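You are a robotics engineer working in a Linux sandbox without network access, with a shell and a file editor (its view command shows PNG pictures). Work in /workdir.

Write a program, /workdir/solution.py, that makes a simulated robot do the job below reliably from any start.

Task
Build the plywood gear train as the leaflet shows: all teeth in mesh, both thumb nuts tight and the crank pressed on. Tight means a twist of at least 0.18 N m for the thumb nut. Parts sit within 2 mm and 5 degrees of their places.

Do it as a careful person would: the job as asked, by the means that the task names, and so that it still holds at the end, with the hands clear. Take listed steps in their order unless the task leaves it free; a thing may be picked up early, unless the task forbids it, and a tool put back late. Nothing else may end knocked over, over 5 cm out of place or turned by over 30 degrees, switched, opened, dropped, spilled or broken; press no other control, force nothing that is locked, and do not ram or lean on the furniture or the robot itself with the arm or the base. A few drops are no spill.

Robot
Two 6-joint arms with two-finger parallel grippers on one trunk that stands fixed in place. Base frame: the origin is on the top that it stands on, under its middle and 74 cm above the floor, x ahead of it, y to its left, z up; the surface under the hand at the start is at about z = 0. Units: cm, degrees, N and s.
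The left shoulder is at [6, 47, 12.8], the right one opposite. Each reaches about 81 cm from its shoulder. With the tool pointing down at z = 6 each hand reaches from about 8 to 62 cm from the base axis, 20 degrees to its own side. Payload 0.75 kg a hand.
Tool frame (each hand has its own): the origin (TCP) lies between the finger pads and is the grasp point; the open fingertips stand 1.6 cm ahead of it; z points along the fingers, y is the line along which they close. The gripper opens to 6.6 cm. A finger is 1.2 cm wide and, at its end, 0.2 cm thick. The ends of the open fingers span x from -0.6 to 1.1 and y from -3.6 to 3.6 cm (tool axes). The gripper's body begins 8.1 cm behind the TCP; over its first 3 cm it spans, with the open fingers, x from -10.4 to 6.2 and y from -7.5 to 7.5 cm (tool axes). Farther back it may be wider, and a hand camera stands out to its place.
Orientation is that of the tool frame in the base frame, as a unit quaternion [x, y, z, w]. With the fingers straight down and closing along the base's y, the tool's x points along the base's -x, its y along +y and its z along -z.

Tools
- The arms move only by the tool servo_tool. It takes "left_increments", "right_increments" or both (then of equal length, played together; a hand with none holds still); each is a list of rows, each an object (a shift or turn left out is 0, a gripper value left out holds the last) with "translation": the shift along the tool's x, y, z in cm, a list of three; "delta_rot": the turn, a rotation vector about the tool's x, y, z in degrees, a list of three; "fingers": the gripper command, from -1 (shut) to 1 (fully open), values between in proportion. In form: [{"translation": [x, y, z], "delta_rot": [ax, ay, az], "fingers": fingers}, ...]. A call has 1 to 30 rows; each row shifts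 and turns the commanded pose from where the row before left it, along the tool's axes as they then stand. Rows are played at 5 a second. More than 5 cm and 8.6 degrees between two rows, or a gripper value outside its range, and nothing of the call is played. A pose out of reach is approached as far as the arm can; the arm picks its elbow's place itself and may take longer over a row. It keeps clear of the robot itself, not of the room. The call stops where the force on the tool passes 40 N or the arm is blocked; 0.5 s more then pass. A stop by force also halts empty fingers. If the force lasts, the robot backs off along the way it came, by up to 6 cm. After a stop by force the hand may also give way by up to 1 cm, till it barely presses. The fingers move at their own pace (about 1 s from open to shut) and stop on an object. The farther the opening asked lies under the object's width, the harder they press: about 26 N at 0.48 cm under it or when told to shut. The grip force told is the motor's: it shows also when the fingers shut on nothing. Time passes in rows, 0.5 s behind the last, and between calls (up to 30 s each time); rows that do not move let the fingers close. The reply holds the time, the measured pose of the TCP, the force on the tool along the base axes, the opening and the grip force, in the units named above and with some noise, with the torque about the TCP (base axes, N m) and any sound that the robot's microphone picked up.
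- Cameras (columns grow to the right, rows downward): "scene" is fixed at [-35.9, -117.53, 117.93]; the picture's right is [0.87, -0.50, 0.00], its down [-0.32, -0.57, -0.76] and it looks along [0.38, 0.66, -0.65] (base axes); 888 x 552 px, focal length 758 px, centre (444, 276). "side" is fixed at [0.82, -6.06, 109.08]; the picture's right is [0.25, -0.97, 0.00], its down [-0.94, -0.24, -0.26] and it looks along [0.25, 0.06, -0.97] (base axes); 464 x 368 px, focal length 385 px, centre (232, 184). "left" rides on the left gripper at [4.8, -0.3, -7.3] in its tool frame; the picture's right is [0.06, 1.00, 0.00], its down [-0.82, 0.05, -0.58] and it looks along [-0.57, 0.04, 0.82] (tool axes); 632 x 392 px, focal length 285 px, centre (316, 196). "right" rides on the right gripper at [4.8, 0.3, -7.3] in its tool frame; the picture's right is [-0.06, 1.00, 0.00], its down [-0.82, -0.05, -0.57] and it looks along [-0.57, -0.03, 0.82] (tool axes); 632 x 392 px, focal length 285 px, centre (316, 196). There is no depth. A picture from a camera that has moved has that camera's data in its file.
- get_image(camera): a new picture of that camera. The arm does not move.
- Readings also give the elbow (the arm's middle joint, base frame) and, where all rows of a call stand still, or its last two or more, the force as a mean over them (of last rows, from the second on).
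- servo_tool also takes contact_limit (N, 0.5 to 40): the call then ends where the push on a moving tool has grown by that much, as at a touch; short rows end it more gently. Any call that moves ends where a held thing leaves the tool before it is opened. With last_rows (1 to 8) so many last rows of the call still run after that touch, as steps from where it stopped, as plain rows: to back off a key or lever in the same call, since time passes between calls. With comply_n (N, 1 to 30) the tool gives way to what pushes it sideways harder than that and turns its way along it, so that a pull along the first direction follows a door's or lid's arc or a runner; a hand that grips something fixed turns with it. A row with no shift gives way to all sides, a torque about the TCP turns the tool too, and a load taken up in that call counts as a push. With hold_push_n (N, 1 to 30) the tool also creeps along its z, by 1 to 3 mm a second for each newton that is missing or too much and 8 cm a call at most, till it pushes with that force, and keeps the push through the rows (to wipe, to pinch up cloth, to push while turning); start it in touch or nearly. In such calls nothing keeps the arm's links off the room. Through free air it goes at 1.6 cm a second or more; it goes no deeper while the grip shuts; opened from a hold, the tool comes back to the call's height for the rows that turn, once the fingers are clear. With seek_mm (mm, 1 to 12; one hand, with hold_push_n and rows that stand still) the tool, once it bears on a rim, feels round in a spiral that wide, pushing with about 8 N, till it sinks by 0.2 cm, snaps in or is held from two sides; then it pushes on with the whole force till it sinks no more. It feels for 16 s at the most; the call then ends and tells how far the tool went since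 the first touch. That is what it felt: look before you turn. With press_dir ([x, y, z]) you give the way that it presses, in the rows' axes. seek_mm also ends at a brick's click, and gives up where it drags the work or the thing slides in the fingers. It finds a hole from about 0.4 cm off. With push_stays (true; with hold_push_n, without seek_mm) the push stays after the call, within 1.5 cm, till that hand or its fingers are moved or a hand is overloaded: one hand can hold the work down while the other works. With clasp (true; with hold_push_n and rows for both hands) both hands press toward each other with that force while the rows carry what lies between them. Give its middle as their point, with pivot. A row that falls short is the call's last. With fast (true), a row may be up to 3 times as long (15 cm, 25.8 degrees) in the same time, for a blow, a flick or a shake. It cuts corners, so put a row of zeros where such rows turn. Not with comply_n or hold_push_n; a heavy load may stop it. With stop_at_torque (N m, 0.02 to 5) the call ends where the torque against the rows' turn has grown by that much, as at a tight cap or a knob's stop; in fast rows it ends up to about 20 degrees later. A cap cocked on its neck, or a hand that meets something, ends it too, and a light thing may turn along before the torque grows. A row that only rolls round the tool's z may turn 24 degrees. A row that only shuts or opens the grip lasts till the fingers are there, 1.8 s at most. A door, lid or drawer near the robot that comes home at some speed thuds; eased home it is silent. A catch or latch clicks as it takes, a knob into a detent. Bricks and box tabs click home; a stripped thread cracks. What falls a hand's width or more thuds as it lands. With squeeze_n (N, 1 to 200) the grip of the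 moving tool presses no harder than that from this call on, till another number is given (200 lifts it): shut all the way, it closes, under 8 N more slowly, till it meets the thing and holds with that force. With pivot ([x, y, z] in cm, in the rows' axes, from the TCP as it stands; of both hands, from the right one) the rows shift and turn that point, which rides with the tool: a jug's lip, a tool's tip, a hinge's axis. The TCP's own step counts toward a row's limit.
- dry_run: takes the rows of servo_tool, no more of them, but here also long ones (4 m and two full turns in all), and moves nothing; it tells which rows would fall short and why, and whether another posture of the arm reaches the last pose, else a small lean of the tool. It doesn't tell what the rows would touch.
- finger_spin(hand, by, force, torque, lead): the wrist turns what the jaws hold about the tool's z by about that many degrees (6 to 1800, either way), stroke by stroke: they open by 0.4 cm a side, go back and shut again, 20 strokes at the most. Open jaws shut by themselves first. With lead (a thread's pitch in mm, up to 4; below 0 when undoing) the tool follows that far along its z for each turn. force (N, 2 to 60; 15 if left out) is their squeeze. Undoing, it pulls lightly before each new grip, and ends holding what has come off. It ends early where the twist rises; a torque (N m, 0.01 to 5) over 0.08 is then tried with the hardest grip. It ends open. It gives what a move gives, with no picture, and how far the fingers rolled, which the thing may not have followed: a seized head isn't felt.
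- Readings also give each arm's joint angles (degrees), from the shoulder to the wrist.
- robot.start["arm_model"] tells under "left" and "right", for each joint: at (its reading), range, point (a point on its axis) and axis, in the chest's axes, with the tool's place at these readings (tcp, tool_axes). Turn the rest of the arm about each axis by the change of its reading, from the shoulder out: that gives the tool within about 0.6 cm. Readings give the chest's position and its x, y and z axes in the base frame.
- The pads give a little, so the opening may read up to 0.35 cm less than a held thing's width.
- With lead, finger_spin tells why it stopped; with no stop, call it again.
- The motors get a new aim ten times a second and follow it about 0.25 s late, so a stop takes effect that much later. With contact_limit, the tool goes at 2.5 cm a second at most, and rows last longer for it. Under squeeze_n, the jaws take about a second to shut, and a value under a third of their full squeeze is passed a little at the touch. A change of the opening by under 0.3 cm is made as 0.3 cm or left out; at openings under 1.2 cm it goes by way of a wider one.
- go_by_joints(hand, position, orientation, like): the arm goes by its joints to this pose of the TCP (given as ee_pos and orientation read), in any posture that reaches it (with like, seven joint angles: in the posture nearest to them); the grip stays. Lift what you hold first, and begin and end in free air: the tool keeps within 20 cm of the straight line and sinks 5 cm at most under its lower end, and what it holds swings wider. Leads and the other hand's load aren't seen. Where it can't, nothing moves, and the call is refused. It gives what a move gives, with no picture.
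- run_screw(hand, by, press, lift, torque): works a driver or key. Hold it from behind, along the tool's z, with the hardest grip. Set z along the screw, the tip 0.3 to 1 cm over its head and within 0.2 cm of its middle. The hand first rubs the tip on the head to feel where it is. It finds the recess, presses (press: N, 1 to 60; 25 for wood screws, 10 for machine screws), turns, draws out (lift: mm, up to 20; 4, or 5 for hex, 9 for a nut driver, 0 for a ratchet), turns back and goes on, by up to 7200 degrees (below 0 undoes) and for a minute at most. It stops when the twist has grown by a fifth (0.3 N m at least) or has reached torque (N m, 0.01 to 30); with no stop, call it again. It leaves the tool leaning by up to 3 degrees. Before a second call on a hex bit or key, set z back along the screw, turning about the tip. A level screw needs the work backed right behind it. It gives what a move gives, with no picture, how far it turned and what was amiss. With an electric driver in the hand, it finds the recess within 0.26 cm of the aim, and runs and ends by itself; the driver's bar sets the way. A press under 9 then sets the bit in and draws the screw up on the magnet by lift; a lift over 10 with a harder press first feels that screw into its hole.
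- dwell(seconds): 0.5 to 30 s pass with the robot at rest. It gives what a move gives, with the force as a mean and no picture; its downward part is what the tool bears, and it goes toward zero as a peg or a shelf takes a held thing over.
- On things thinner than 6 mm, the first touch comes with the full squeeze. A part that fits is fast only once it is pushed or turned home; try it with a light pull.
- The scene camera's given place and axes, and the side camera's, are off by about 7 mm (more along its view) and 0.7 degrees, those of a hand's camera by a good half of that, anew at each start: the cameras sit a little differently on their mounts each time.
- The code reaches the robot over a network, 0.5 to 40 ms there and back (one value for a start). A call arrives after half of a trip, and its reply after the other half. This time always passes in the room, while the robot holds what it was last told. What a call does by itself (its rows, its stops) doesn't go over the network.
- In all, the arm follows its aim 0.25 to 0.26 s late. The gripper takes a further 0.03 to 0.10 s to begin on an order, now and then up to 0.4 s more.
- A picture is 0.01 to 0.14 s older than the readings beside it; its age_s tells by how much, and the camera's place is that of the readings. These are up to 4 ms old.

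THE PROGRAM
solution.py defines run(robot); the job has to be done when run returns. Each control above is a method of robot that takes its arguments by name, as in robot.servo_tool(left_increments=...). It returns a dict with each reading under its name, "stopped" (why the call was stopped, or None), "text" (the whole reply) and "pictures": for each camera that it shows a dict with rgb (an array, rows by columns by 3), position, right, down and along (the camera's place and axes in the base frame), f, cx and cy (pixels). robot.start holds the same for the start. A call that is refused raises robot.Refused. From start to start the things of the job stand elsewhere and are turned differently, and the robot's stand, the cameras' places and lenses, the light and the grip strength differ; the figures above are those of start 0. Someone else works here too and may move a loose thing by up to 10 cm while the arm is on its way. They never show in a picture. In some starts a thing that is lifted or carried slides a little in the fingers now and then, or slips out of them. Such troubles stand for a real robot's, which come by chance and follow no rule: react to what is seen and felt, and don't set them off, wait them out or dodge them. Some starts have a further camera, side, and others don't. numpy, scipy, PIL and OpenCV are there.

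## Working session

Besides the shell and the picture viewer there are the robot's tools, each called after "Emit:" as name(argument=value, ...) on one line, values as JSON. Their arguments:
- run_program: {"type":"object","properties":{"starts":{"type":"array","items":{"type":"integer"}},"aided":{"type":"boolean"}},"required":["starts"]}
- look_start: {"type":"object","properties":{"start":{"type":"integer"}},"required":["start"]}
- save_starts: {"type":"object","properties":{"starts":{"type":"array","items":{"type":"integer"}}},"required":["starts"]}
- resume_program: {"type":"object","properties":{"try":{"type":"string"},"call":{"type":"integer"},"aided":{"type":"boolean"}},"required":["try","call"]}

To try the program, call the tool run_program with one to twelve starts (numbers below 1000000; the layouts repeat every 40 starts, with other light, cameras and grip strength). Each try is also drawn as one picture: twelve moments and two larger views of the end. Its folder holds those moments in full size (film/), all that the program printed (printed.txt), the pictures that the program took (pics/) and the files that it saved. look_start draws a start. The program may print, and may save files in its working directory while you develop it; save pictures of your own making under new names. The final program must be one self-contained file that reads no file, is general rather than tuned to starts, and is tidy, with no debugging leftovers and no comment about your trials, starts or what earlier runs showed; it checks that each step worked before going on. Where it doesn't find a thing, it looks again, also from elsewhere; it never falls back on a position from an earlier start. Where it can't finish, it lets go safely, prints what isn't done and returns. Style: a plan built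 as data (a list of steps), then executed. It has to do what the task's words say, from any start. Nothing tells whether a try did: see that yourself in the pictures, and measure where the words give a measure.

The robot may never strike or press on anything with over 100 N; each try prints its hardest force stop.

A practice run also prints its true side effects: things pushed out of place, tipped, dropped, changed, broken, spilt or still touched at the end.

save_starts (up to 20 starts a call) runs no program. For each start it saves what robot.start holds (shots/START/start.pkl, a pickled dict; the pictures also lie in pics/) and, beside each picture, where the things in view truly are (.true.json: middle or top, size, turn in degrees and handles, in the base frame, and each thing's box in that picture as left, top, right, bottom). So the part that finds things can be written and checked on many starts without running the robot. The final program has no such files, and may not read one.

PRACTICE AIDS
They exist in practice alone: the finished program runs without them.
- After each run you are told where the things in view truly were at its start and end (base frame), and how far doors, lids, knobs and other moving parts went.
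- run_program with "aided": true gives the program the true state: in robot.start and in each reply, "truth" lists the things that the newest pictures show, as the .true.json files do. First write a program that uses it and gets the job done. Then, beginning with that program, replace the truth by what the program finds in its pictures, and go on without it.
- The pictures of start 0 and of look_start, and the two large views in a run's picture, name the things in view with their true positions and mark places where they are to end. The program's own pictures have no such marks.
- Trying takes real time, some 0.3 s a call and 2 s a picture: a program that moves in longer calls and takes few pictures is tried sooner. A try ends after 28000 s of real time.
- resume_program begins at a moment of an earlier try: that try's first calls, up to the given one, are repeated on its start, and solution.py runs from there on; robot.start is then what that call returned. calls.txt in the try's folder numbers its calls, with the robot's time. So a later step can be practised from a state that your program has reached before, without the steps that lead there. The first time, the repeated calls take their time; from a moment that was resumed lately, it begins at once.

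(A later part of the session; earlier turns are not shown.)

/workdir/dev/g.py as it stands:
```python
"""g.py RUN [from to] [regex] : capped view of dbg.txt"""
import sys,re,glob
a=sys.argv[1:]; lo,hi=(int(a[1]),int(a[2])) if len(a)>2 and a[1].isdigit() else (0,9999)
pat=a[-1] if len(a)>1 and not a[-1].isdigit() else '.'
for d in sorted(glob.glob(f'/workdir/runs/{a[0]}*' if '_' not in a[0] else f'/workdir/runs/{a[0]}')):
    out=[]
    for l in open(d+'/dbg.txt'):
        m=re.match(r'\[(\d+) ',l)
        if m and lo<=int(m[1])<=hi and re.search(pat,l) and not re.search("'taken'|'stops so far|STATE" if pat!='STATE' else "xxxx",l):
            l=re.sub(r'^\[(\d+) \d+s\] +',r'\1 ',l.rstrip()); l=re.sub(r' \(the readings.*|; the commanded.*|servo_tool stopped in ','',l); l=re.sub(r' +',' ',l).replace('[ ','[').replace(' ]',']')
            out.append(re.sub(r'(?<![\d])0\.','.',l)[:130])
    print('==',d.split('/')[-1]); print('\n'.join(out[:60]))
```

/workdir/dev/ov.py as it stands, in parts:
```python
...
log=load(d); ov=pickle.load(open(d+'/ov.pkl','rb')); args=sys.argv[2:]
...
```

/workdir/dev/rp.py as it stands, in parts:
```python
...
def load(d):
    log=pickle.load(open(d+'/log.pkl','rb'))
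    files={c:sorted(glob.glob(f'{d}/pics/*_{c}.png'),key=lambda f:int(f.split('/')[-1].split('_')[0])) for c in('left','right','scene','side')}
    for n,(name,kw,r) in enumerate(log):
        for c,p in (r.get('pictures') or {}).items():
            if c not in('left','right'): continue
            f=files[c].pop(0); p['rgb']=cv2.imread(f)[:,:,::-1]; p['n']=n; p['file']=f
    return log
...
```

Emit:
run_program(starts=[7,17,19,20,21,22,23,24])

```text
start 7: the program ran to its end; ended at 732 s after 499 calls; force stops 0; side effects: none; picture: runs/027_start7/film.png
truly, at the start (base frame, cm): short spacer middle [44.6, 17.3, 0.6], turned -83.0 degrees; tall spacer middle [33.8, 30.7, 1.1], turned -144.0 degrees; black pillar middle [29.7, -19.6, 2.1], turned -45.0 degrees; black pillar middle [45.5, 2.1, 2.1], turned -99.0 degrees; blue gear middle [46.2, 45.6, 2.2], turned 8.0 degrees; yellow gear middle [25.1, 36.8, 0.9], turned -107.0 degrees; green gear middle [1.1, 30.9, 0.9], turned 81.0 degrees; red gear middle [49.5, -14.8, 0.9], turned -23.0 degrees; gear bridge middle [39.2, 9.2, 1.7], turned -96.0 degrees; thumb nut middle [11.8, -35.7, 0.7], turned -114.0 degrees; thumb nut middle [30.6, -33.0, 0.7], turned -44.0 degrees; orange crank middle [14.3, -26.1, 1.0], turned 31.0 degrees; bridge rest middle [39.2, 9.2, 0.7], turned -96.0 degrees; leaflet middle [61.5, 17.7, 13.3], turned -93.0 degrees
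truly, at the end (base frame, cm): tall spacer middle [30.0, 3.9, 2.9], turned -170.0 degrees; black pillar middle [30.0, -1.2, 3.9], turned 6.0 degrees; black pillar middle [30.0, 21.2, 3.9], turned -98.0 degrees; blue gear middle [24.1, 12.1, 4.0], turned 10.0 degrees; yellow gear middle [30.0, 15.5, 2.7], turned -108.0 degrees; green gear middle [30.0, 9.5, 3.8], turned 70.0 degrees; red gear middle [30.0, 3.9, 4.9], turned 10.0 degrees; gear bridge middle [30.0, 10.0, 6.2], turned -90.0 degrees; thumb nut middle [30.0, -1.2, 7.2], turned -121.0 degrees; thumb nut middle [30.0, 21.2, 7.2], turned -50.0 degrees; orange crank middle [24.1, 10.9, 6.3], turned -90.0 degrees; bridge rest middle [39.1, 9.2, 0.7], turned -96.0 degrees
1 troubles

start 17: the program ran to its end; ended at 742 s after 487 calls; force stops 0; side effects: none; picture: runs/027_start17/film.png
truly, at the start (base frame, cm): short spacer middle [48.2, 41.6, 0.6], turned 24.0 degrees; tall spacer middle [25.7, 46.8, 1.1], turned -149.0 degrees; black pillar middle [16.4, 7.0, 2.1], turned 74.0 degrees; black pillar middle [19.0, -30.6, 2.1], turned 123.0 degrees; blue gear middle [46.7, 48.2, 2.2], turned 178.0 degrees; yellow gear middle [36.0, 34.1, 0.9], turned 174.0 degrees; green gear middle [51.9, 26.4, 0.9], turned 87.0 degrees; red gear middle [14.7, -5.8, 0.9], turned -170.0 degrees; gear bridge middle [47.4, 0.9, 1.7], turned -84.0 degrees; thumb nut middle [38.4, -16.3, 0.7], turned 4.0 degrees; thumb nut middle [12.4, -15.7, 0.7], turned -80.0 degrees; orange crank middle [29.2, -25.1, 1.0], turned 75.0 degrees; bridge rest middle [47.4, 0.9, 0.7], turned -84.0 degrees; leaflet middle [67.7, -4.5, 13.3], turned -88.0 degrees
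truly, at the end (base frame, cm): short spacer middle [35.0, 4.5, 2.4], turned 12.0 degrees; tall spacer middle [35.0, -1.1, 2.9], turned 150.0 degrees; black pillar middle [35.0, 16.2, 3.9], turned 76.0 degrees; black pillar middle [34.9, -6.2, 3.9], turned 124.0 degrees; blue gear middle [29.1, 7.1, 4.0], turned 179.0 degrees; yellow gear middle [35.0, 10.5, 2.7], turned 168.0 degrees; green gear middle [35.0, 4.5, 3.8], turned 58.0 degrees; red gear middle [35.0, -1.1, 4.9], turned -162.0 degrees; gear bridge middle [35.0, 5.0, 6.2], turned -90.0 degrees; thumb nut middle [35.0, -6.2, 7.2], turned 89.0 degrees; thumb nut middle [35.0, 16.2, 7.2], turned -121.0 degrees; orange crank middle [29.1, 5.9, 6.3], turned -89.0 degrees
0 troubles

start 19: the program ran to its end; ended at 703 s after 451 calls; force stops 0; side effects: none; picture: runs/027_start19/film.png
truly, at the start (base frame, cm): short spacer middle [34.3, 26.8, 0.6], turned 55.0 degrees; tall spacer middle [12.4, 9.8, 1.1], turned -47.0 degrees; black pillar middle [11.7, -8.8, 2.1], turned 170.0 degrees; black pillar middle [29.1, -32.9, 2.1], turned 154.0 degrees; blue gear middle [31.3, 45.8, 2.2], turned 120.0 degrees; yellow gear middle [19.9, 22.5, 0.9], turned -159.0 degrees; green gear middle [43.8, 44.7, 0.9], turned 0.0 degrees; red gear middle [42.8, -19.5, 0.9], turned -143.0 degrees; gear bridge middle [48.1, 7.0, 1.7], turned -101.0 degrees; thumb nut middle [47.8, -30.5, 0.7], turned -43.0 degrees; thumb nut middle [24.3, -28.0, 0.7], turned -152.0 degrees; orange crank middle [8.8, -31.6, 1.0], turned -168.0 degrees; bridge rest middle [48.1, 7.0, 0.7], turned -101.0 degrees; leaflet middle [65.8, 7.7, 13.3], turned -86.0 degrees
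truly, at the end (base frame, cm): tall spacer middle [35.0, -1.1, 2.9], turned -48.0 degrees; black pillar middle [35.0, 16.1, 3.9], turned 170.0 degrees; black pillar middle [35.0, -6.2, 3.9], turned -133.0 degrees; blue gear middle [29.1, 7.1, 4.0], turned 102.0 degrees; yellow gear middle [35.0, 10.5, 2.7], turned -156.0 degrees; green gear middle [35.0, 4.5, 3.8], turned -12.0 degrees; red gear middle [35.0, -1.1, 4.9], turned -103.0 degrees; gear bridge middle [35.0, 4.9, 6.2], turned -90.0 degrees; thumb nut middle [35.0, -6.2, 7.2], turned 60.0 degrees; thumb nut middle [35.0, 16.2, 7.2], turned -121.0 degrees; orange crank middle [29.1, 5.9, 6.3], turned -91.0 degrees
0 troubles

start 20: the program ran to its end; ended at 703 s after 476 calls; force stops 0; side effects: none; picture: runs/027_start20/film.png
truly, at the start (base frame, cm): short spacer middle [7.0, 10.9, 0.6], turned -9.0 degrees; tall spacer middle [21.3, 19.5, 1.1], turned -145.0 degrees; black pillar middle [52.8, -7.3, 2.1], turned 31.0 degrees; black pillar middle [31.6, -24.2, 2.1], turned 43.0 degrees; blue gear middle [21.1, 28.8, 2.2], turned -171.0 degrees; yellow gear middle [44.3, 15.8, 0.9], turned 70.0 degrees; green gear middle [39.8, 33.2, 0.9], turned 120.0 degrees; red gear middle [18.4, -3.4, 0.9], turned -63.0 degrees; gear bridge middle [46.5, -7.0, 1.7], turned -90.0 degrees; thumb nut middle [52.4, -23.4, 0.7], turned -9.0 degrees; thumb nut middle [38.2, -23.4, 0.7], turned 1.0 degrees; orange crank middle [20.2, -20.5, 1.0], turned 159.0 degrees; bridge rest middle [46.5, -7.0, 0.7], turned -90.0 degrees; leaflet middle [69.0, -5.8, 13.3], turned -97.0 degrees
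truly, at the end (base frame, cm): black pillar middle [35.0, 6.2, 3.9], turned 42.0 degrees; black pillar middle [35.0, -16.2, 3.8], turned 65.0 degrees; blue gear middle [29.1, -2.9, 4.0], turned 180.0 degrees; yellow gear middle [35.0, 0.5, 2.7], turned 60.0 degrees; green gear middle [35.0, -5.5, 3.8], turned 97.0 degrees; red gear middle [35.0, -11.1, 4.9], turned -63.0 degrees; gear bridge middle [35.0, -5.0, 6.2], turned -90.0 degrees; thumb nut middle [35.0, -16.2, 7.1], turned -46.0 degrees; thumb nut middle [35.0, 6.2, 7.2], turned 17.0 degrees; orange crank middle [29.1, -4.0, 6.3], turned -89.0 degrees
1 troubles

start 21: the program ran to its end; ended at 754 s after 493 calls; force stops 0; side effects: none; picture: runs/027_start21/film.png
truly, at the start (base frame, cm): short spacer middle [17.0, 15.0, 0.6], turned 54.0 degrees; tall spacer middle [14.3, 3.5, 1.1], turned -18.0 degrees; black pillar middle [20.5, -18.2, 2.1], turned 178.0 degrees; black pillar middle [26.2, -29.9, 2.1], turned 108.0 degrees; blue gear middle [10.4, 23.0, 2.2], turned -6.0 degrees; yellow gear middle [37.5, 25.6, 0.9], turned 69.0 degrees; green gear middle [33.4, 41.5, 0.9], turned 46.0 degrees; red gear middle [27.9, -20.4, 0.9], turned -167.0 degrees; gear bridge middle [44.4, 1.8, 1.7], turned -75.0 degrees; thumb nut middle [43.4, -13.6, 0.7], turned -176.0 degrees; thumb nut middle [33.5, -32.8, 0.7], turned 19.0 degrees; orange crank middle [1.3, -23.8, 1.0], turned -3.0 degrees; bridge rest middle [44.4, 1.8, 0.7], turned -75.0 degrees; leaflet middle [64.0, 10.6, 13.3], turned -84.0 degrees
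truly, at the end (base frame, cm): short spacer middle [30.0, 4.5, 2.4], turned 43.0 degrees; tall spacer middle [30.0, -1.1, 2.9], turned -18.0 degrees; black pillar middle [30.0, 16.2, 3.9], turned -168.0 degrees; black pillar middle [30.0, -6.2, 3.9], turned 155.0 degrees; blue gear middle [24.1, 7.1, 4.0], turned 1.0 degrees; yellow gear middle [30.0, 10.5, 2.7], turned 24.0 degrees; green gear middle [30.0, 4.5, 3.8], turned 25.0 degrees; red gear middle [30.0, -1.1, 4.9], turned -143.0 degrees; gear bridge middle [30.0, 4.9, 6.2], turned -90.0 degrees; thumb nut middle [30.0, 16.2, 7.2], turned -178.0 degrees; thumb nut middle [30.0, -6.2, 7.2], turned 44.0 degrees; orange crank middle [24.1, 5.9, 6.3], turned -90.0 degrees
0 troubles

start 22: the program ran to its end; ended at 728 s after 489 calls; force stops 0; side effects: none; picture: runs/027_start22/film.png
truly, at the start (base frame, cm): short spacer middle [21.6, 25.3, 0.6], turned -66.0 degrees; tall spacer middle [16.2, 18.0, 1.1], turned 65.0 degrees; black pillar middle [49.8, -9.5, 2.1], turned 1.0 degrees; black pillar middle [33.8, -27.9, 2.1], turned -91.0 degrees; blue gear middle [12.3, -0.7, 2.2], turned -143.0 degrees; yellow gear middle [30.2, 32.2, 0.9], turned -4.0 degrees; green gear middle [29.9, 18.3, 0.9], turned -13.0 degrees; red gear middle [45.3, -26.7, 0.9], turned -147.0 degrees; gear bridge middle [41.7, -3.1, 1.7], turned -81.0 degrees; thumb nut middle [21.5, -28.7, 0.7], turned 47.0 degrees; thumb nut middle [26.0, -49.3, 0.7], turned -32.0 degrees; orange crank middle [6.1, -10.3, 1.0], turned -142.0 degrees; bridge rest middle [41.7, -3.1, 0.7], turned -81.0 degrees; leaflet middle [63.8, -1.1, 13.3], turned -92.0 degrees
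truly, at the end (base frame, cm): short spacer middle [30.0, -5.5, 2.4], turned -81.0 degrees; tall spacer middle [30.0, -11.1, 2.9], turned 50.0 degrees; black pillar middle [30.1, 6.2, 3.9], turned 13.0 degrees; black pillar middle [30.0, -16.3, 3.9], turned -41.0 degrees; blue gear middle [24.1, -2.9, 4.0], turned -146.0 degrees; yellow gear middle [30.0, 0.5, 2.7], turned -36.0 degrees; green gear middle [30.0, -5.5, 3.8], turned -53.0 degrees; red gear middle [30.0, -11.1, 4.9], turned -119.0 degrees; gear bridge middle [30.0, -4.9, 6.2], turned -90.0 degrees; thumb nut middle [30.0, 6.2, 7.2], turned 38.0 degrees; thumb nut middle [30.0, -16.2, 7.2], turned 14.0 degrees; orange crank middle [24.1, -4.0, 6.3], turned -90.0 degrees
0 troubles

start 23: the program ran to its end; ended at 2087 s after 993 calls; force stops 0; side effects: none; picture: runs/027_start23/film.png
truly, at the start (base frame, cm): short spacer middle [45.7, 3.8, 0.6], turned 93.0 degrees; tall spacer middle [41.9, 34.5, 1.1], turned 83.0 degrees; black pillar middle [26.5, -41.9, 2.1], turned -37.0 degrees; black pillar middle [37.7, -19.0, 2.1], turned 175.0 degrees; blue gear middle [52.4, 27.7, 2.2], turned -129.0 degrees; yellow gear middle [9.1, 14.0, 0.9], turned 152.0 degrees; green gear middle [22.7, 37.4, 0.9], turned 120.0 degrees; red gear middle [25.9, -16.0, 0.9], turned 51.0 degrees; gear bridge middle [50.9, 4.6, 1.7], turned -88.0 degrees; thumb nut middle [12.9, -22.3, 0.7], turned 85.0 degrees; thumb nut middle [15.8, -27.0, 0.7], turned 95.0 degrees; orange crank middle [12.8, 3.6, 1.0], turned -42.0 degrees; bridge rest middle [50.9, 4.6, 0.7], turned -88.0 degrees; leaflet middle [69.3, 9.0, 13.3], turned -89.0 degrees
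truly, at the end (base frame, cm): short spacer middle [35.0, 4.5, 2.4], turned 93.0 degrees; black pillar middle [35.0, -6.2, 3.8], turned 32.0 degrees; black pillar middle [35.0, 16.2, 3.8], turned 164.0 degrees; blue gear middle [29.1, 7.1, 4.0], turned -137.0 degrees; yellow gear middle [35.0, 10.5, 2.7], turned 156.0 degrees; green gear middle [35.0, 4.5, 3.8], turned 120.0 degrees; red gear middle [35.0, -1.1, 4.9], turned 63.0 degrees; gear bridge middle [35.0, 5.0, 6.2], turned -90.0 degrees; thumb nut middle [35.0, 16.1, 7.1], turned -93.0 degrees; thumb nut middle [15.8, -27.0, 0.7], turned 95.0 degrees; orange crank middle [12.8, 3.6, 1.0], turned -42.0 degrees
Stopped, because the thumb nut does not come tight. Not done: tighten the thumb nut on the left stud; mount the thumb nut on the right stud; tighten the thumb nut on the right stud; mount the crank on the shaft; press the crank on the shaft
9 troubles

start 24: the program ran to its end; ended at 699 s after 449 calls; force stops 0; side effects: none; picture: runs/027_start24/film.png
truly, at the start (base frame, cm): short spacer middle [15.5, -7.1, 0.6], turned -6.0 degrees; tall spacer middle [7.7, 3.0, 1.1], turned 87.0 degrees; black pillar middle [23.2, -27.5, 2.1], turned 89.0 degrees; black pillar middle [24.6, -43.9, 2.1], turned -34.0 degrees; blue gear middle [19.8, 22.2, 2.2], turned -146.0 degrees; yellow gear middle [40.8, 35.3, 0.9], turned 64.0 degrees; green gear middle [42.0, 19.9, 0.9], turned 36.0 degrees; red gear middle [36.0, -31.7, 0.9], turned -134.0 degrees; gear bridge middle [41.3, -7.3, 1.7], turned -93.0 degrees; thumb nut middle [46.4, -20.3, 0.7], turned -6.0 degrees; thumb nut middle [17.3, -37.1, 0.7], turned 22.0 degrees; orange crank middle [12.2, -19.3, 1.0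], turned -139.0 degrees; bridge rest middle [41.3, -7.3, 0.7], turned -93.0 degrees; leaflet middle [65.9, 4.5, 13.3], turned -91.0 degrees
truly, at the end (base frame, cm): short spacer middle [30.0, -5.5, 2.4], turned -7.0 degrees; tall spacer middle [30.0, -11.1, 2.9], turned 111.0 degrees; black pillar middle [30.0, 6.2, 3.9], turned 101.0 degrees; black pillar middle [30.0, -16.2, 3.9], turned 34.0 degrees; blue gear middle [24.1, -2.9, 4.0], turned -155.0 degrees; yellow gear middle [30.0, 0.5, 2.7], turned 24.0 degrees; green gear middle [30.0, -5.5, 3.8], turned 22.0 degrees; red gear middle [30.0, -11.1, 4.9], turned -142.0 degrees; gear bridge middle [30.0, -5.0, 6.2], turned -90.0 degrees; thumb nut middle [30.0, 6.2, 7.2], turned 20.0 degrees; thumb nut middle [30.0, -16.2, 7.2], turned 92.0 degrees; orange crank middle [24.1, -4.0, 6.3], turned -91.0 degrees
1 troubles
```

```bash
cd /workdir; python dev/g.py 027 'TROUBLE|STOPPED.*force|REACH|twisted|press|search|REFUSED|END|RETRY|seek|pushed' | cut -c1-110
```

```text
== 027_start17
183 pushed .61
184 RETRY mount the pillar on the left stud
197 seek -5.9 [-.08 -.01]
338 twisted .31 .09271365801819784
360 RETRY mount the thumb nut on the right stud
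432 twisted .31 .08534682813321476
481 press 15 [.02 . 1.18] [-.2 .5 16.6] 1.62 snap
487 END cpu 51
== 027_start19
318 twisted .31 .09372427258374354
396 twisted .39 .10712167023734676
444 press 15 [.07 .03 1.25] [-1.4 -.9 16.9] 1.57
445 press 22 [.06 .03 1.14] [-3.3 3.9 24.5] 1.55 snap
451 END cpu 51
== 027_start20
81 TROUBLE the yellow gear is no longer where it was
346 twisted .31 .12476977237255518
426 twisted .27 .13422430230968813
469 press 15 [-.04 .06 1.29] [-.7 -.6 17.8] 1.56
470 press 22 [-.01 .03 1.19] [-4. -5.6 25.5] 1.56 snap
476 END cpu 60
== 027_start21
41 RETRY mount the short spacer on the middle axle
348 twisted .4 .06949493266635967
431 twisted .41 .09681922551321329
487 press 15 [.01 .02 1.2] [-1.1 2.6 16.9] 1.61 snap
493 END cpu 60
== 027_start22
118 RETRY mount the blue gear on the front axle
220 RETRY mount the pillar on the right stud
347 twisted .26 .08482255686335075
426 twisted .23 .10639465874388723
483 press 15 [.05 .02 1.19] [-1.6 -.8 17.9] 1.63 snap
489 END cpu 61
== 027_start23
74 TROUBLE the yellow gear is no longer where it was
79 search ['yellow gear']
81 search ['yellow gear']
83 search ['yellow gear']
85 search ['yellow gear']
87 search ['yellow gear']
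89 search ['yellow gear']
91 search ['yellow gear']
93 search ['yellow gear']
95 search ['yellow gear']
97 search ['yellow gear']
99 search ['yellow gear']
263 TROUBLE the left arm was stopped: stopped in row 5 (left hand): the held thing left the tool
268 search ['bridge']
270 search ['bridge']
291 RETRY mount the bridge on the studs
301 RETRY mount the bridge on the studs
342 TROUBLE the left arm was stopped: stopped in row 5 (left hand): the held thing left the tool
406 twisted .02 .14356659533840474
483 TROUBLE the thumb nut does not come tight
584 TROUBLE the thumb nut does not come tight
690 TROUBLE the thumb nut does not come tight
788 TROUBLE the thumb nut does not come tight
888 TROUBLE the thumb nut does not come tight
988 TROUBLE the thumb nut does not come tight
993 END cpu 71
== 027_start24
136 TROUBLE the red gear is no longer where it was
141 search ['red gear']
316 twisted .28 .09508185229767352
398 twisted .26 .10495263759890275
442 press 15 [-.15 -.03 1.27] [.1 .3 17.3] 1.62
443 press 22 [-.13 .01 1.16] [-.9 -4.2 25.5] 1.66 snap
449 END cpu 56
== 027_start7
72 TROUBLE the yellow gear is no longer where it was
166 RETRY mount the red gear on the right axle
288 RETRY mount the thumb nut on the left stud
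352 twisted .33 .11100774760085899
447 twisted .34 .09670697276350224
493 press 15 [.08 -.01 1.22] [-1. 2.6 16.4] 1.6 snap
499 END cpu 54
```

```bash
cd /workdir; python dev/g.py 027_start23 255 275 '.' | cut -c1-120; python dev/g.py 027_start23 335 420 'TROUBLE|stroke|twist|inspect|transfer|closed|HEARD|search' | cut -c1-120;  python dev/g.py 027_start23 420 600 'TROUBLE|stroke|twist|inspect|transfer|closed|HEARD|search' | cut -c1-120
```

```text
== 027_start23
255 locate 66 .87 [.16 -. .16 .49 -.23 -.13] [.24]
255 refit 371 1.0 [.21 .09 .23 .41 -.04 -.13] [50.97 4.94 1.62]
257 refit 357 .96 [-.11 -.06 -.15 -.45 .48 .08] [50.86 4.87 1.47]
257 settle .519 [.36 .36 .02 .47 .05 .04]
258 settle .189 [-. -.14 -.21 -.17 -.17 -.17]
259 settle .188 [-.13 -.06 -.18 -.04 .35 -.02]
260 settle .207 [-.12 .08 -.21 .45 .19 -.07]
261 closed 2.27 2.4
263 STOPPED row 5 (left hand): the held thing left the tool
263 TROUBLE the left arm was stopped: stopped in row 5 (left hand): the held thing left the tool
268 locate 381 .8 [-. .02 .01 -.03 -.18 .03] [-.38]
268 search ['bridge']
270 locate 687 .55 [.2 .17 -.03 -.16 .31 .07] [-.27 -.5 .3 .58]
270 search ['bridge']
272 locate 853 .65 [.12 .06 -.01 -.11 .27 -.04] [-.23 -.26 -.65 .2]
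272 transfer mount the bridge on the studs left 20 2.9 True
274 locate 108 .84 [.03 . .06 .31 -.1 .] [-.16 -.62]
274 refit 318 1.0 [.44 -.61 -.49 -.42 -.37 -.27] [49.07 6.31 .96]
== 027_start23
340 closed 2.69 2.75
342 TROUBLE the left arm was stopped: stopped in row 5 (left hand): the held thing left the tool
347 transfer mount the thumb nut on the left stud left 0 .7 True
359 closed 2.69 2.75
373 inspect 60 .88 [.01 -.01 -.4 .01 -.12 -2.61]
382 stroke -.05 -.06 .15 -122 2.66 32.8 True
389 twist .09 -147.0 2.63
390 twist .13 -143.3 2.63
391 twist .15 -138.9 2.63
392 twist .1 -135.2 2.63
393 twist .13 -131.4 2.63
394 twist .1 -127.2 2.63
395 twist .12 -123.8 2.63
396 twist .09 -119.1 2.63
397 twist .09 -115.2 2.63
398 twist .08 -111.1 2.63
399 twist .09 -107.3 2.63
400 twist .19 -103.2 2.63
401 twist .09 -99.1 2.63
402 twist .15 -95.2 2.63
403 twist .16 -91.3 2.63
404 twist .11 -87.0 2.63
405 twist .07 -83.4 2.63
406 twist .07 -79.0 2.63
406 twisted .02 .14356659533840474
411 stroke .64 .08 .07 150 2.66 33.0 False
417 stroke .61 .12 .11 149 2.66 33.2 False
== 027_start23
422 stroke .82 .17 .13 149 2.69 33.4 False
428 stroke .62 .15 .08 149 2.66 32.9 False
434 stroke .64 .07 .1 149 2.66 33.0 False
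440 stroke .51 .14 .13 150 2.66 33.3 False
445 stroke .53 .07 .11 150 2.66 33.2 False
450 stroke .56 .06 .06 150 2.66 33.4 False
456 stroke .6 .13 .08 149 2.66 32.9 False
463 stroke .55 .13 .1 149 2.66 32.8 False
468 stroke .56 .12 .13 150 2.69 32.7 False
473 stroke .56 .11 .05 149 2.66 33.6 False
478 stroke .56 .11 .07 149 2.63 33.2 False
483 stroke .52 .13 .07 149 2.66 33.1 False
483 TROUBLE the thumb nut does not come tight
497 stroke .47 .08 .05 150 2.63 32.8 False
502 stroke .52 .05 .14 150 2.66 32.9 False
508 stroke .46 .12 .1 150 2.66 33.0 False
513 stroke .49 .12 .1 149 2.66 33.4 False
518 stroke .49 .16 .09 150 2.69 32.6 False
523 stroke .49 .13 .12 149 2.69 33.0 False
531 stroke .49 .13 .06 150 2.66 32.8 False
539 stroke .44 .12 .15 150 2.69 33.0 False
544 stroke .46 .05 .11 149 2.66 33.3 False
549 stroke .53 .13 .05 149 2.66 32.9 False
554 stroke .6 .11 .16 149 2.69 33.0 False
560 stroke .53 .15 .1 149 2.63 33.0 False
565 stroke .66 .07 .13 149 2.63 32.7 False
571 stroke .58 .08 .08 150 2.66 32.9 False
577 stroke .41 .12 .14 150 2.66 33.3 False
584 stroke .32 .13 .1 149 2.69 33.1 False
584 TROUBLE the thumb nut does not come tight
599 stroke .27 .12 .09 149 2.66 33.3 False
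```

View /workdir/runs/027_start23/film.png

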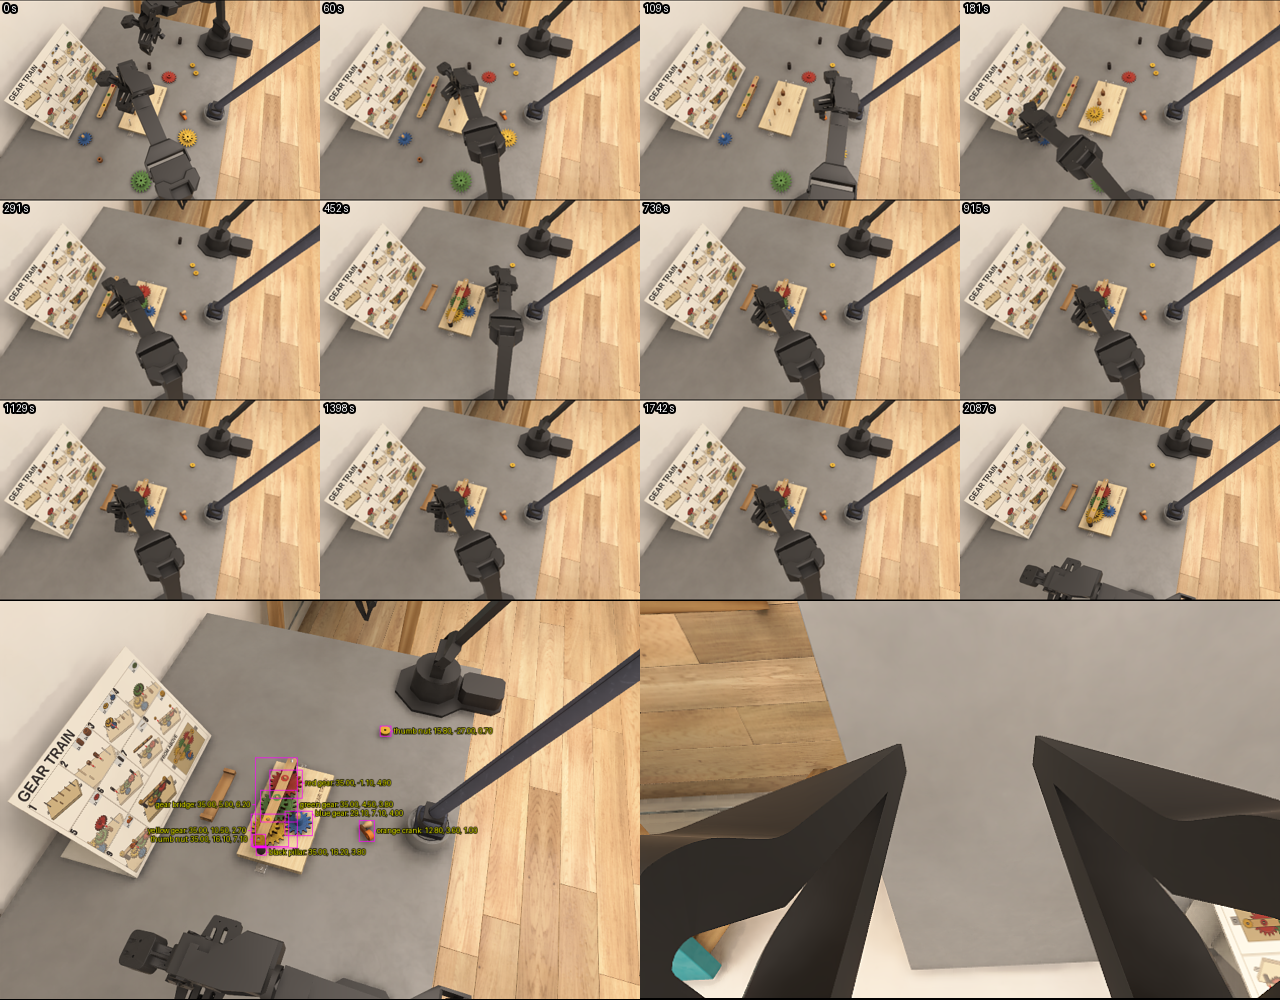

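```bash
cd /workdir; python dev/g.py 027_start23 340 382 '.' | cut -c1-120 | grep -v settle; ls runs/027_start23/pics | sed -n '1,400p' | grep png | awk -F_ '$1>=330 && $1<=420' | tr '\n' ' '; cat dev/ov.py | head -30
```

```text
== 027_start23
340 closed 2.69 2.75
342 STOPPED row 5 (left hand): the held thing left the tool
342 TROUBLE the left arm was stopped: stopped in row 5 (left hand): the held thing left the tool
347 locate 824 .76 [.09 .14 .07 -.26 .27 -.19] [-.32 -.34 -.18]
347 transfer mount the thumb nut on the left stud left 0 .7 True
349 refit 71 .74 [.02 -.01 -.28 -. -.04 2.03] [16.69 -3.72 -.46]
351 refit 69 .75 [-.03 .02 .03 .17 .07 12.52] [16.66 -3.7 -.43]
359 closed 2.69 2.75
362 hold 55 .67 [.05 -. -.05 .17 .66 -.29]
362 locate 250 .81 [-.01 -.06 .01 .28 -.15 -.05] [.13 -.3]
364 hold 58 .7 [-.02 . .03 .02 -.36 .32]
364 locate 290 .78 [-.01 -.04 .03 . -.13 -.08] []
367 sink .07 [.11 -.17] [.4 -.5 3.1]
368 sink -.52 [-.01 -.] [.9 -1.1 2.4]
369 hold 47 .57 [.02 -.01 -.03 .11 .3 .21]
369 locate 262 .81 [-.01 -.01 -.02 -.09 .02 -.05] [.24 .43]
369 level .7 4.96
373 locate 512 .72 [-.03 -.06 -.02 -.32 -.14 .17] [-.52 1.4]
373 inspect 60 .88 [.01 -.01 -.4 .01 -.12 -2.61]
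377 locate 245 .8 [.17 .07 -.06 -.08 -.27 .06] [-.23 -.89 .23]
382 STOPPED row 4 (left hand): the torque grew by the amount asked
382 stroke -.05 -.06 .15 -122 2.66 32.8 True
330_left.png 333_left.png 338_left.png 341_left.png 343_left.png 348_left.png 353_left.png 357_right.png 359_right.png 365_right.png 372_left.png 374_left.png 386_left.png 388_left.png 391_left.png 402_left.png 404_left.png 409_left.png 414_left.png 418_left.png """ov.py RUN call call ... [--crop] : pictures with the fits drawn in"""
from rp import *
d=sys.argv[1]; d=d if '/' in d else '/workdir/runs/'+d
log=load(d); ov=pickle.load(open(d+'/ov.pkl','rb')); args=sys.argv[2:]
opt={a.split('=')[0]:eval(a.split('=')[1]) for a in args if '=' in a}
ns=[n for a in args if '=' not in a for n in (range(int(a.split('-')[0]),int(a.split('-')[1])+1) if '-' in a else [int(a)]) if n<len(log) and log[n][0]=='get_image']
s=opt.get('s',1); x,y,w,h=opt.get('crop',(0,0,632,392)); ims=[]
for n in ns:
    p=list(log[n][2]['pictures'].values())[0]; im=cv2.resize(np.ascontiguousarray(p['rgb'][:,:,::-1]),None,fx=s,fy=s,interpolation=cv2.INTER_CUBIC)
    for tag,px,hit in ov.get(n,[]) if opt.get('d',1) else []:
        for q,k in zip(px,hit): cv2.circle(im,tuple(np.round(((q+.5)*s-.5)*8).astype(int)),7,((255,255,0) if tag=='locate' else (0,255,0)) if k else (255,0,255),-1,cv2.LINE_AA,3)
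    ims.append(im[int(y*s):int((y+h)*s),int(x*s):int((x+w)*s)])
cv2.imwrite('/workdir/tmp/m.png',montage(ims,opt.get('c',max(1,int(1600//(w*s)))),1,ns))
```

```bash
cd /workdir/dev; python ov.py 027_start23 351 362 373 338 s=3 c=2 d=0 'crop=(200,90,230,150)'; cat ../runs/027_start23/calls.txt | sed -n '340,346p' | cut -c1-250
```

```text
340 440.2 s servo_tool
341 441.1 s servo_tool
342 442.8 s servo_tool
343 443.9 s servo_tool
344 445.2 s servo_tool
345 446.0 s servo_tool
346 447.5 s servo_tool
```

View /workdir/tmp/m.png

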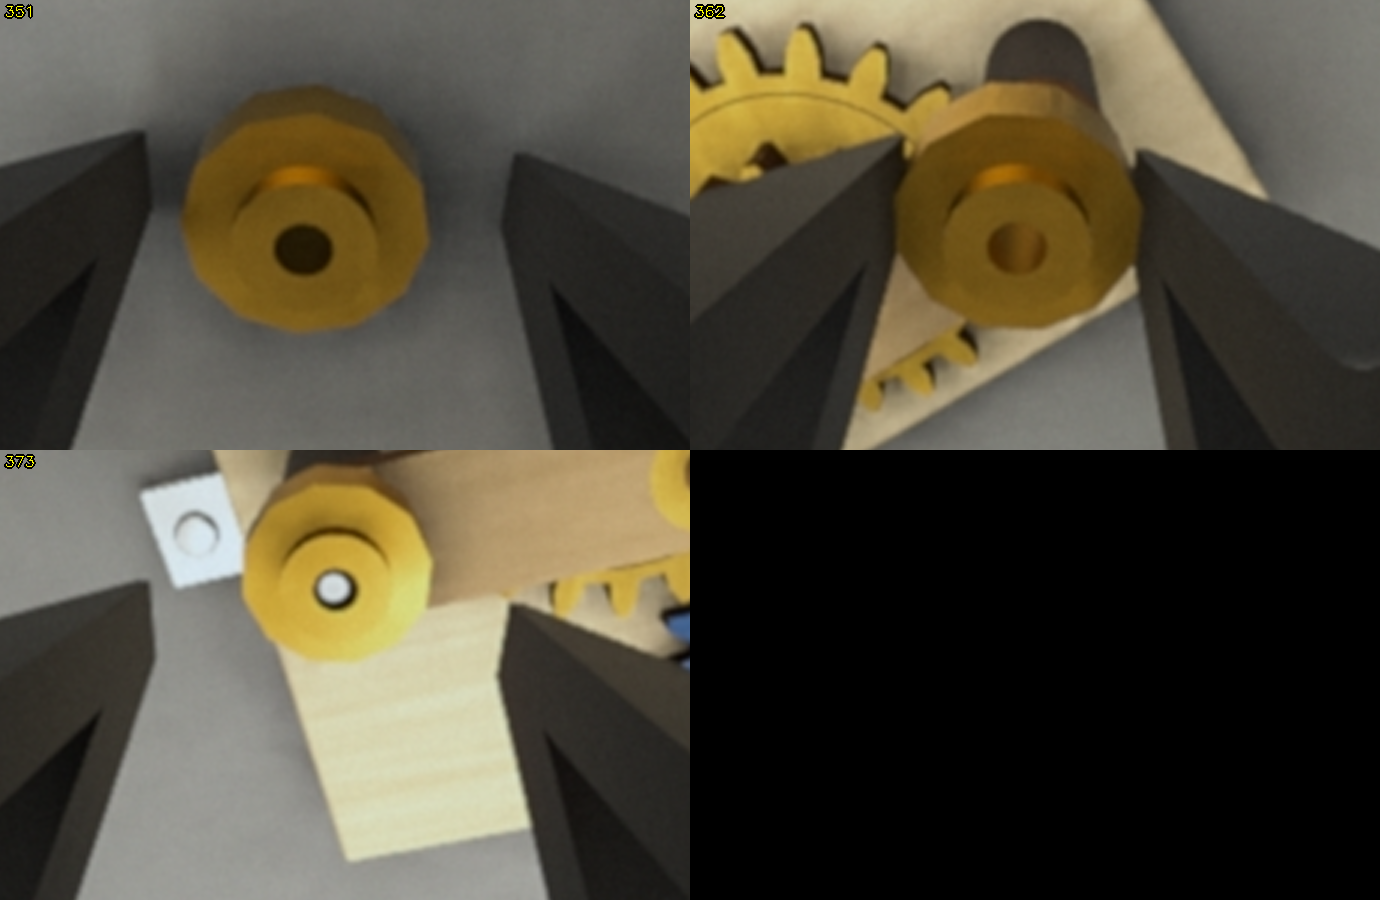

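```bash
cd /workdir; python - <<'EOF'
import pickle,numpy as np
np.set_printoptions(precision=2,suppress=True,linewidth=200)
L=pickle.load(open('runs/027_start23/log.pkl','rb'))
for n in (261,262,263,264,340,341,342,343):
    r=L[n][2]; rows=L[n][1].get('left_increments',[])
    print(n,r['time_s'],len(rows),r['left_ee_pos'],r['left_width'],r['left_grip_force'],r.get('heard'),r['stopped'])
print(L[342][2]['text'][:700])
print([np.round(x['translation'],1).tolist() for x in L[342][1]['left_increments'][:7]])
EOF
cd dev; python ov.py 027_start23 268 272 274 276 79 99 s=1 c=2 d=1;  python g.py 027_start23 272 312 '.' | grep -v settle | cut -c1-100
```

```text
261 343.5 1 [50.91, 7.64, 2.77] 2.27 32.6 None None
262 344.4 2 [51.19, 7.52, 4.72] 2.27 32.7 None None
263 346.4 9 [43.96, 6.99, 11.2] 0.0 26.1 None stopped in row 5 (left hand): the held thing left the tool; the commanded pose is now the measured one
264 347.6 3 [43.96, 6.99, 11.19] 0.0 25.7 None None
340 440.2 1 [20.28, -0.35, 1.94] 2.69 32.8 None None
341 441.1 2 [20.31, -0.36, 3.67] 2.69 33.1 None None
342 442.8 12 [21.33, 0.79, 11.35] 0.0 25.6 None stopped in row 5 (left hand): the held thing left the tool; the commanded pose is now the measured one
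343 443.9 3 [21.33, 0.76, 11.35] 0.0 25.9 None None
time_s: 442.8
left_ee_pos: [21.33, 0.79, 11.35]
left_orientation: [0.363, 0.932, -0.004, 0.002]
left_contact_force: [-4.0, 11.1, -0.6]
left_moment: [-0.03, -0.12, -0.14]
left_width: 0.0
left_grip_force: 25.6
left_joint angles: [71.6, 27.2, 0.0, 73.2, 0.2, 79.1, 28.9]
left_elbow: [12.02, 29.01, 36.81]
right_ee_pos: [27.61, -46.87, 21.55]
right_orientation: [-0.014, 0.999, 0.038, 0.013]
right_contact_force: [1.8, 0.2, 0.9]
right_moment: [-0.04, -0.08, 0.04]
right_width: 4.17
right_grip_force: 0.0
right_joint angles: [-3.8, -28.0, 0.0, 119.2, 4.4, 87.7, -5.6]
right_elbow: [-2.79, -46.4, 42.1]
left joints allow a turn about the tool's z of: [200.0, -140.0]
chest position: [-0.01, 0.01, 12.8]
che
[[0.0, -0.0, -2.3], [0.0, 0.0, -2.5], [0.0, 0.0, -2.5], [-0.5, 3.5, 0.4], [-0.5, 3.3, -0.1], [-0.2, 3.3, -0.1], [-0.0, 3.2, -0.1]]
== 027_start23
272 locate 853 .65 [.12 .06 -.01 -.11 .27 -.04] [-.23 -.26 -.65 .2]
272 transfer mount the bridge on the studs left 20 2.9 True
274 locate 108 .84 [.03 . .06 .31 -.1 .] [-.16 -.62]
274 refit 318 1.0 [.44 -.61 -.49 -.42 -.37 -.27] [49.07 6.31 .96]
276 refit 267 .95 [.03 -.07 -.06 -.47 .25 .03] [49.1 6.23 .91]
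281 closed 2.27 2.4
284 hold 250 .94 [.13 -. -.03 .35 -3.9 -.28]
284 locate 173 .79 [-.07 -.03 -.01 .01 -.08 -.06] [.77 -.3 .67]
286 hold 256 .96 [. -. -.01 .13 .02 -.04]
286 locate 190 .82 [-.03 -.02 .03 .06 -.09 -.06] [-.47]
289 sink .45 [.09 -.1] [2.5 -1.9 10.6]
290 sink .44 [.09 -.11] [1.3 1. 15.3]
291 hold 260 .97 [.01 -. -.02 .21 .9 .16]
291 locate 189 .81 [-.02 -. .02 .09 -.09 -.07] []
291 level .7 5.86
291 RETRY mount the bridge on the studs
294 hold 261 .98 [-.01 . .01 .09 -.02 -.02]
294 locate 167 .79 [. -.02 -.02 -.1 -.19 -.06] [.75]
296 hold 254 .95 [. -. -.01 .04 .01 -.01]
296 locate 185 .8 [-.01 -.02 -. .06 -.11 -.07] [-.38]
299 sink .45 [.05 -.09] [-1. 1.8 7.5]
300 sink .44 [.06 -.11] [-.5 3.6 15.4]
301 hold 254 .95 [.01 -. -.02 .04 .6 -.01]
301 locate 192 .82 [.01 -. .02 .04 -.1 .03] [.17 -.18]
301 level .2 5.86
301 RETRY mount the bridge on the studs
304 hold 254 .95 [-.01 . .01 .13 .15 -.01]
304 locate 171 .82 [-.02 . -.04 .04 .04 -.02] [.66]
306 hold 256 .96 [. -. -.01 .05 .03 -.02]
306 locate 170 .78 [-.02 -. -.02 -.06 -.06 -.01] [.37]
309 sink .34 [.06 -.05] [-.2 1.1 5.1]
310 sink -.27 [.04 -.02] [.3 -1. 5.]
311 hold 254 .95 [. . -.02 -.04 -1.19 -.17]
311 locate 192 .81 [-. .02 -.01 -.03 .03 .02] [-.34 -.4 .27 -.96]
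311 level 1.6 5.14
```

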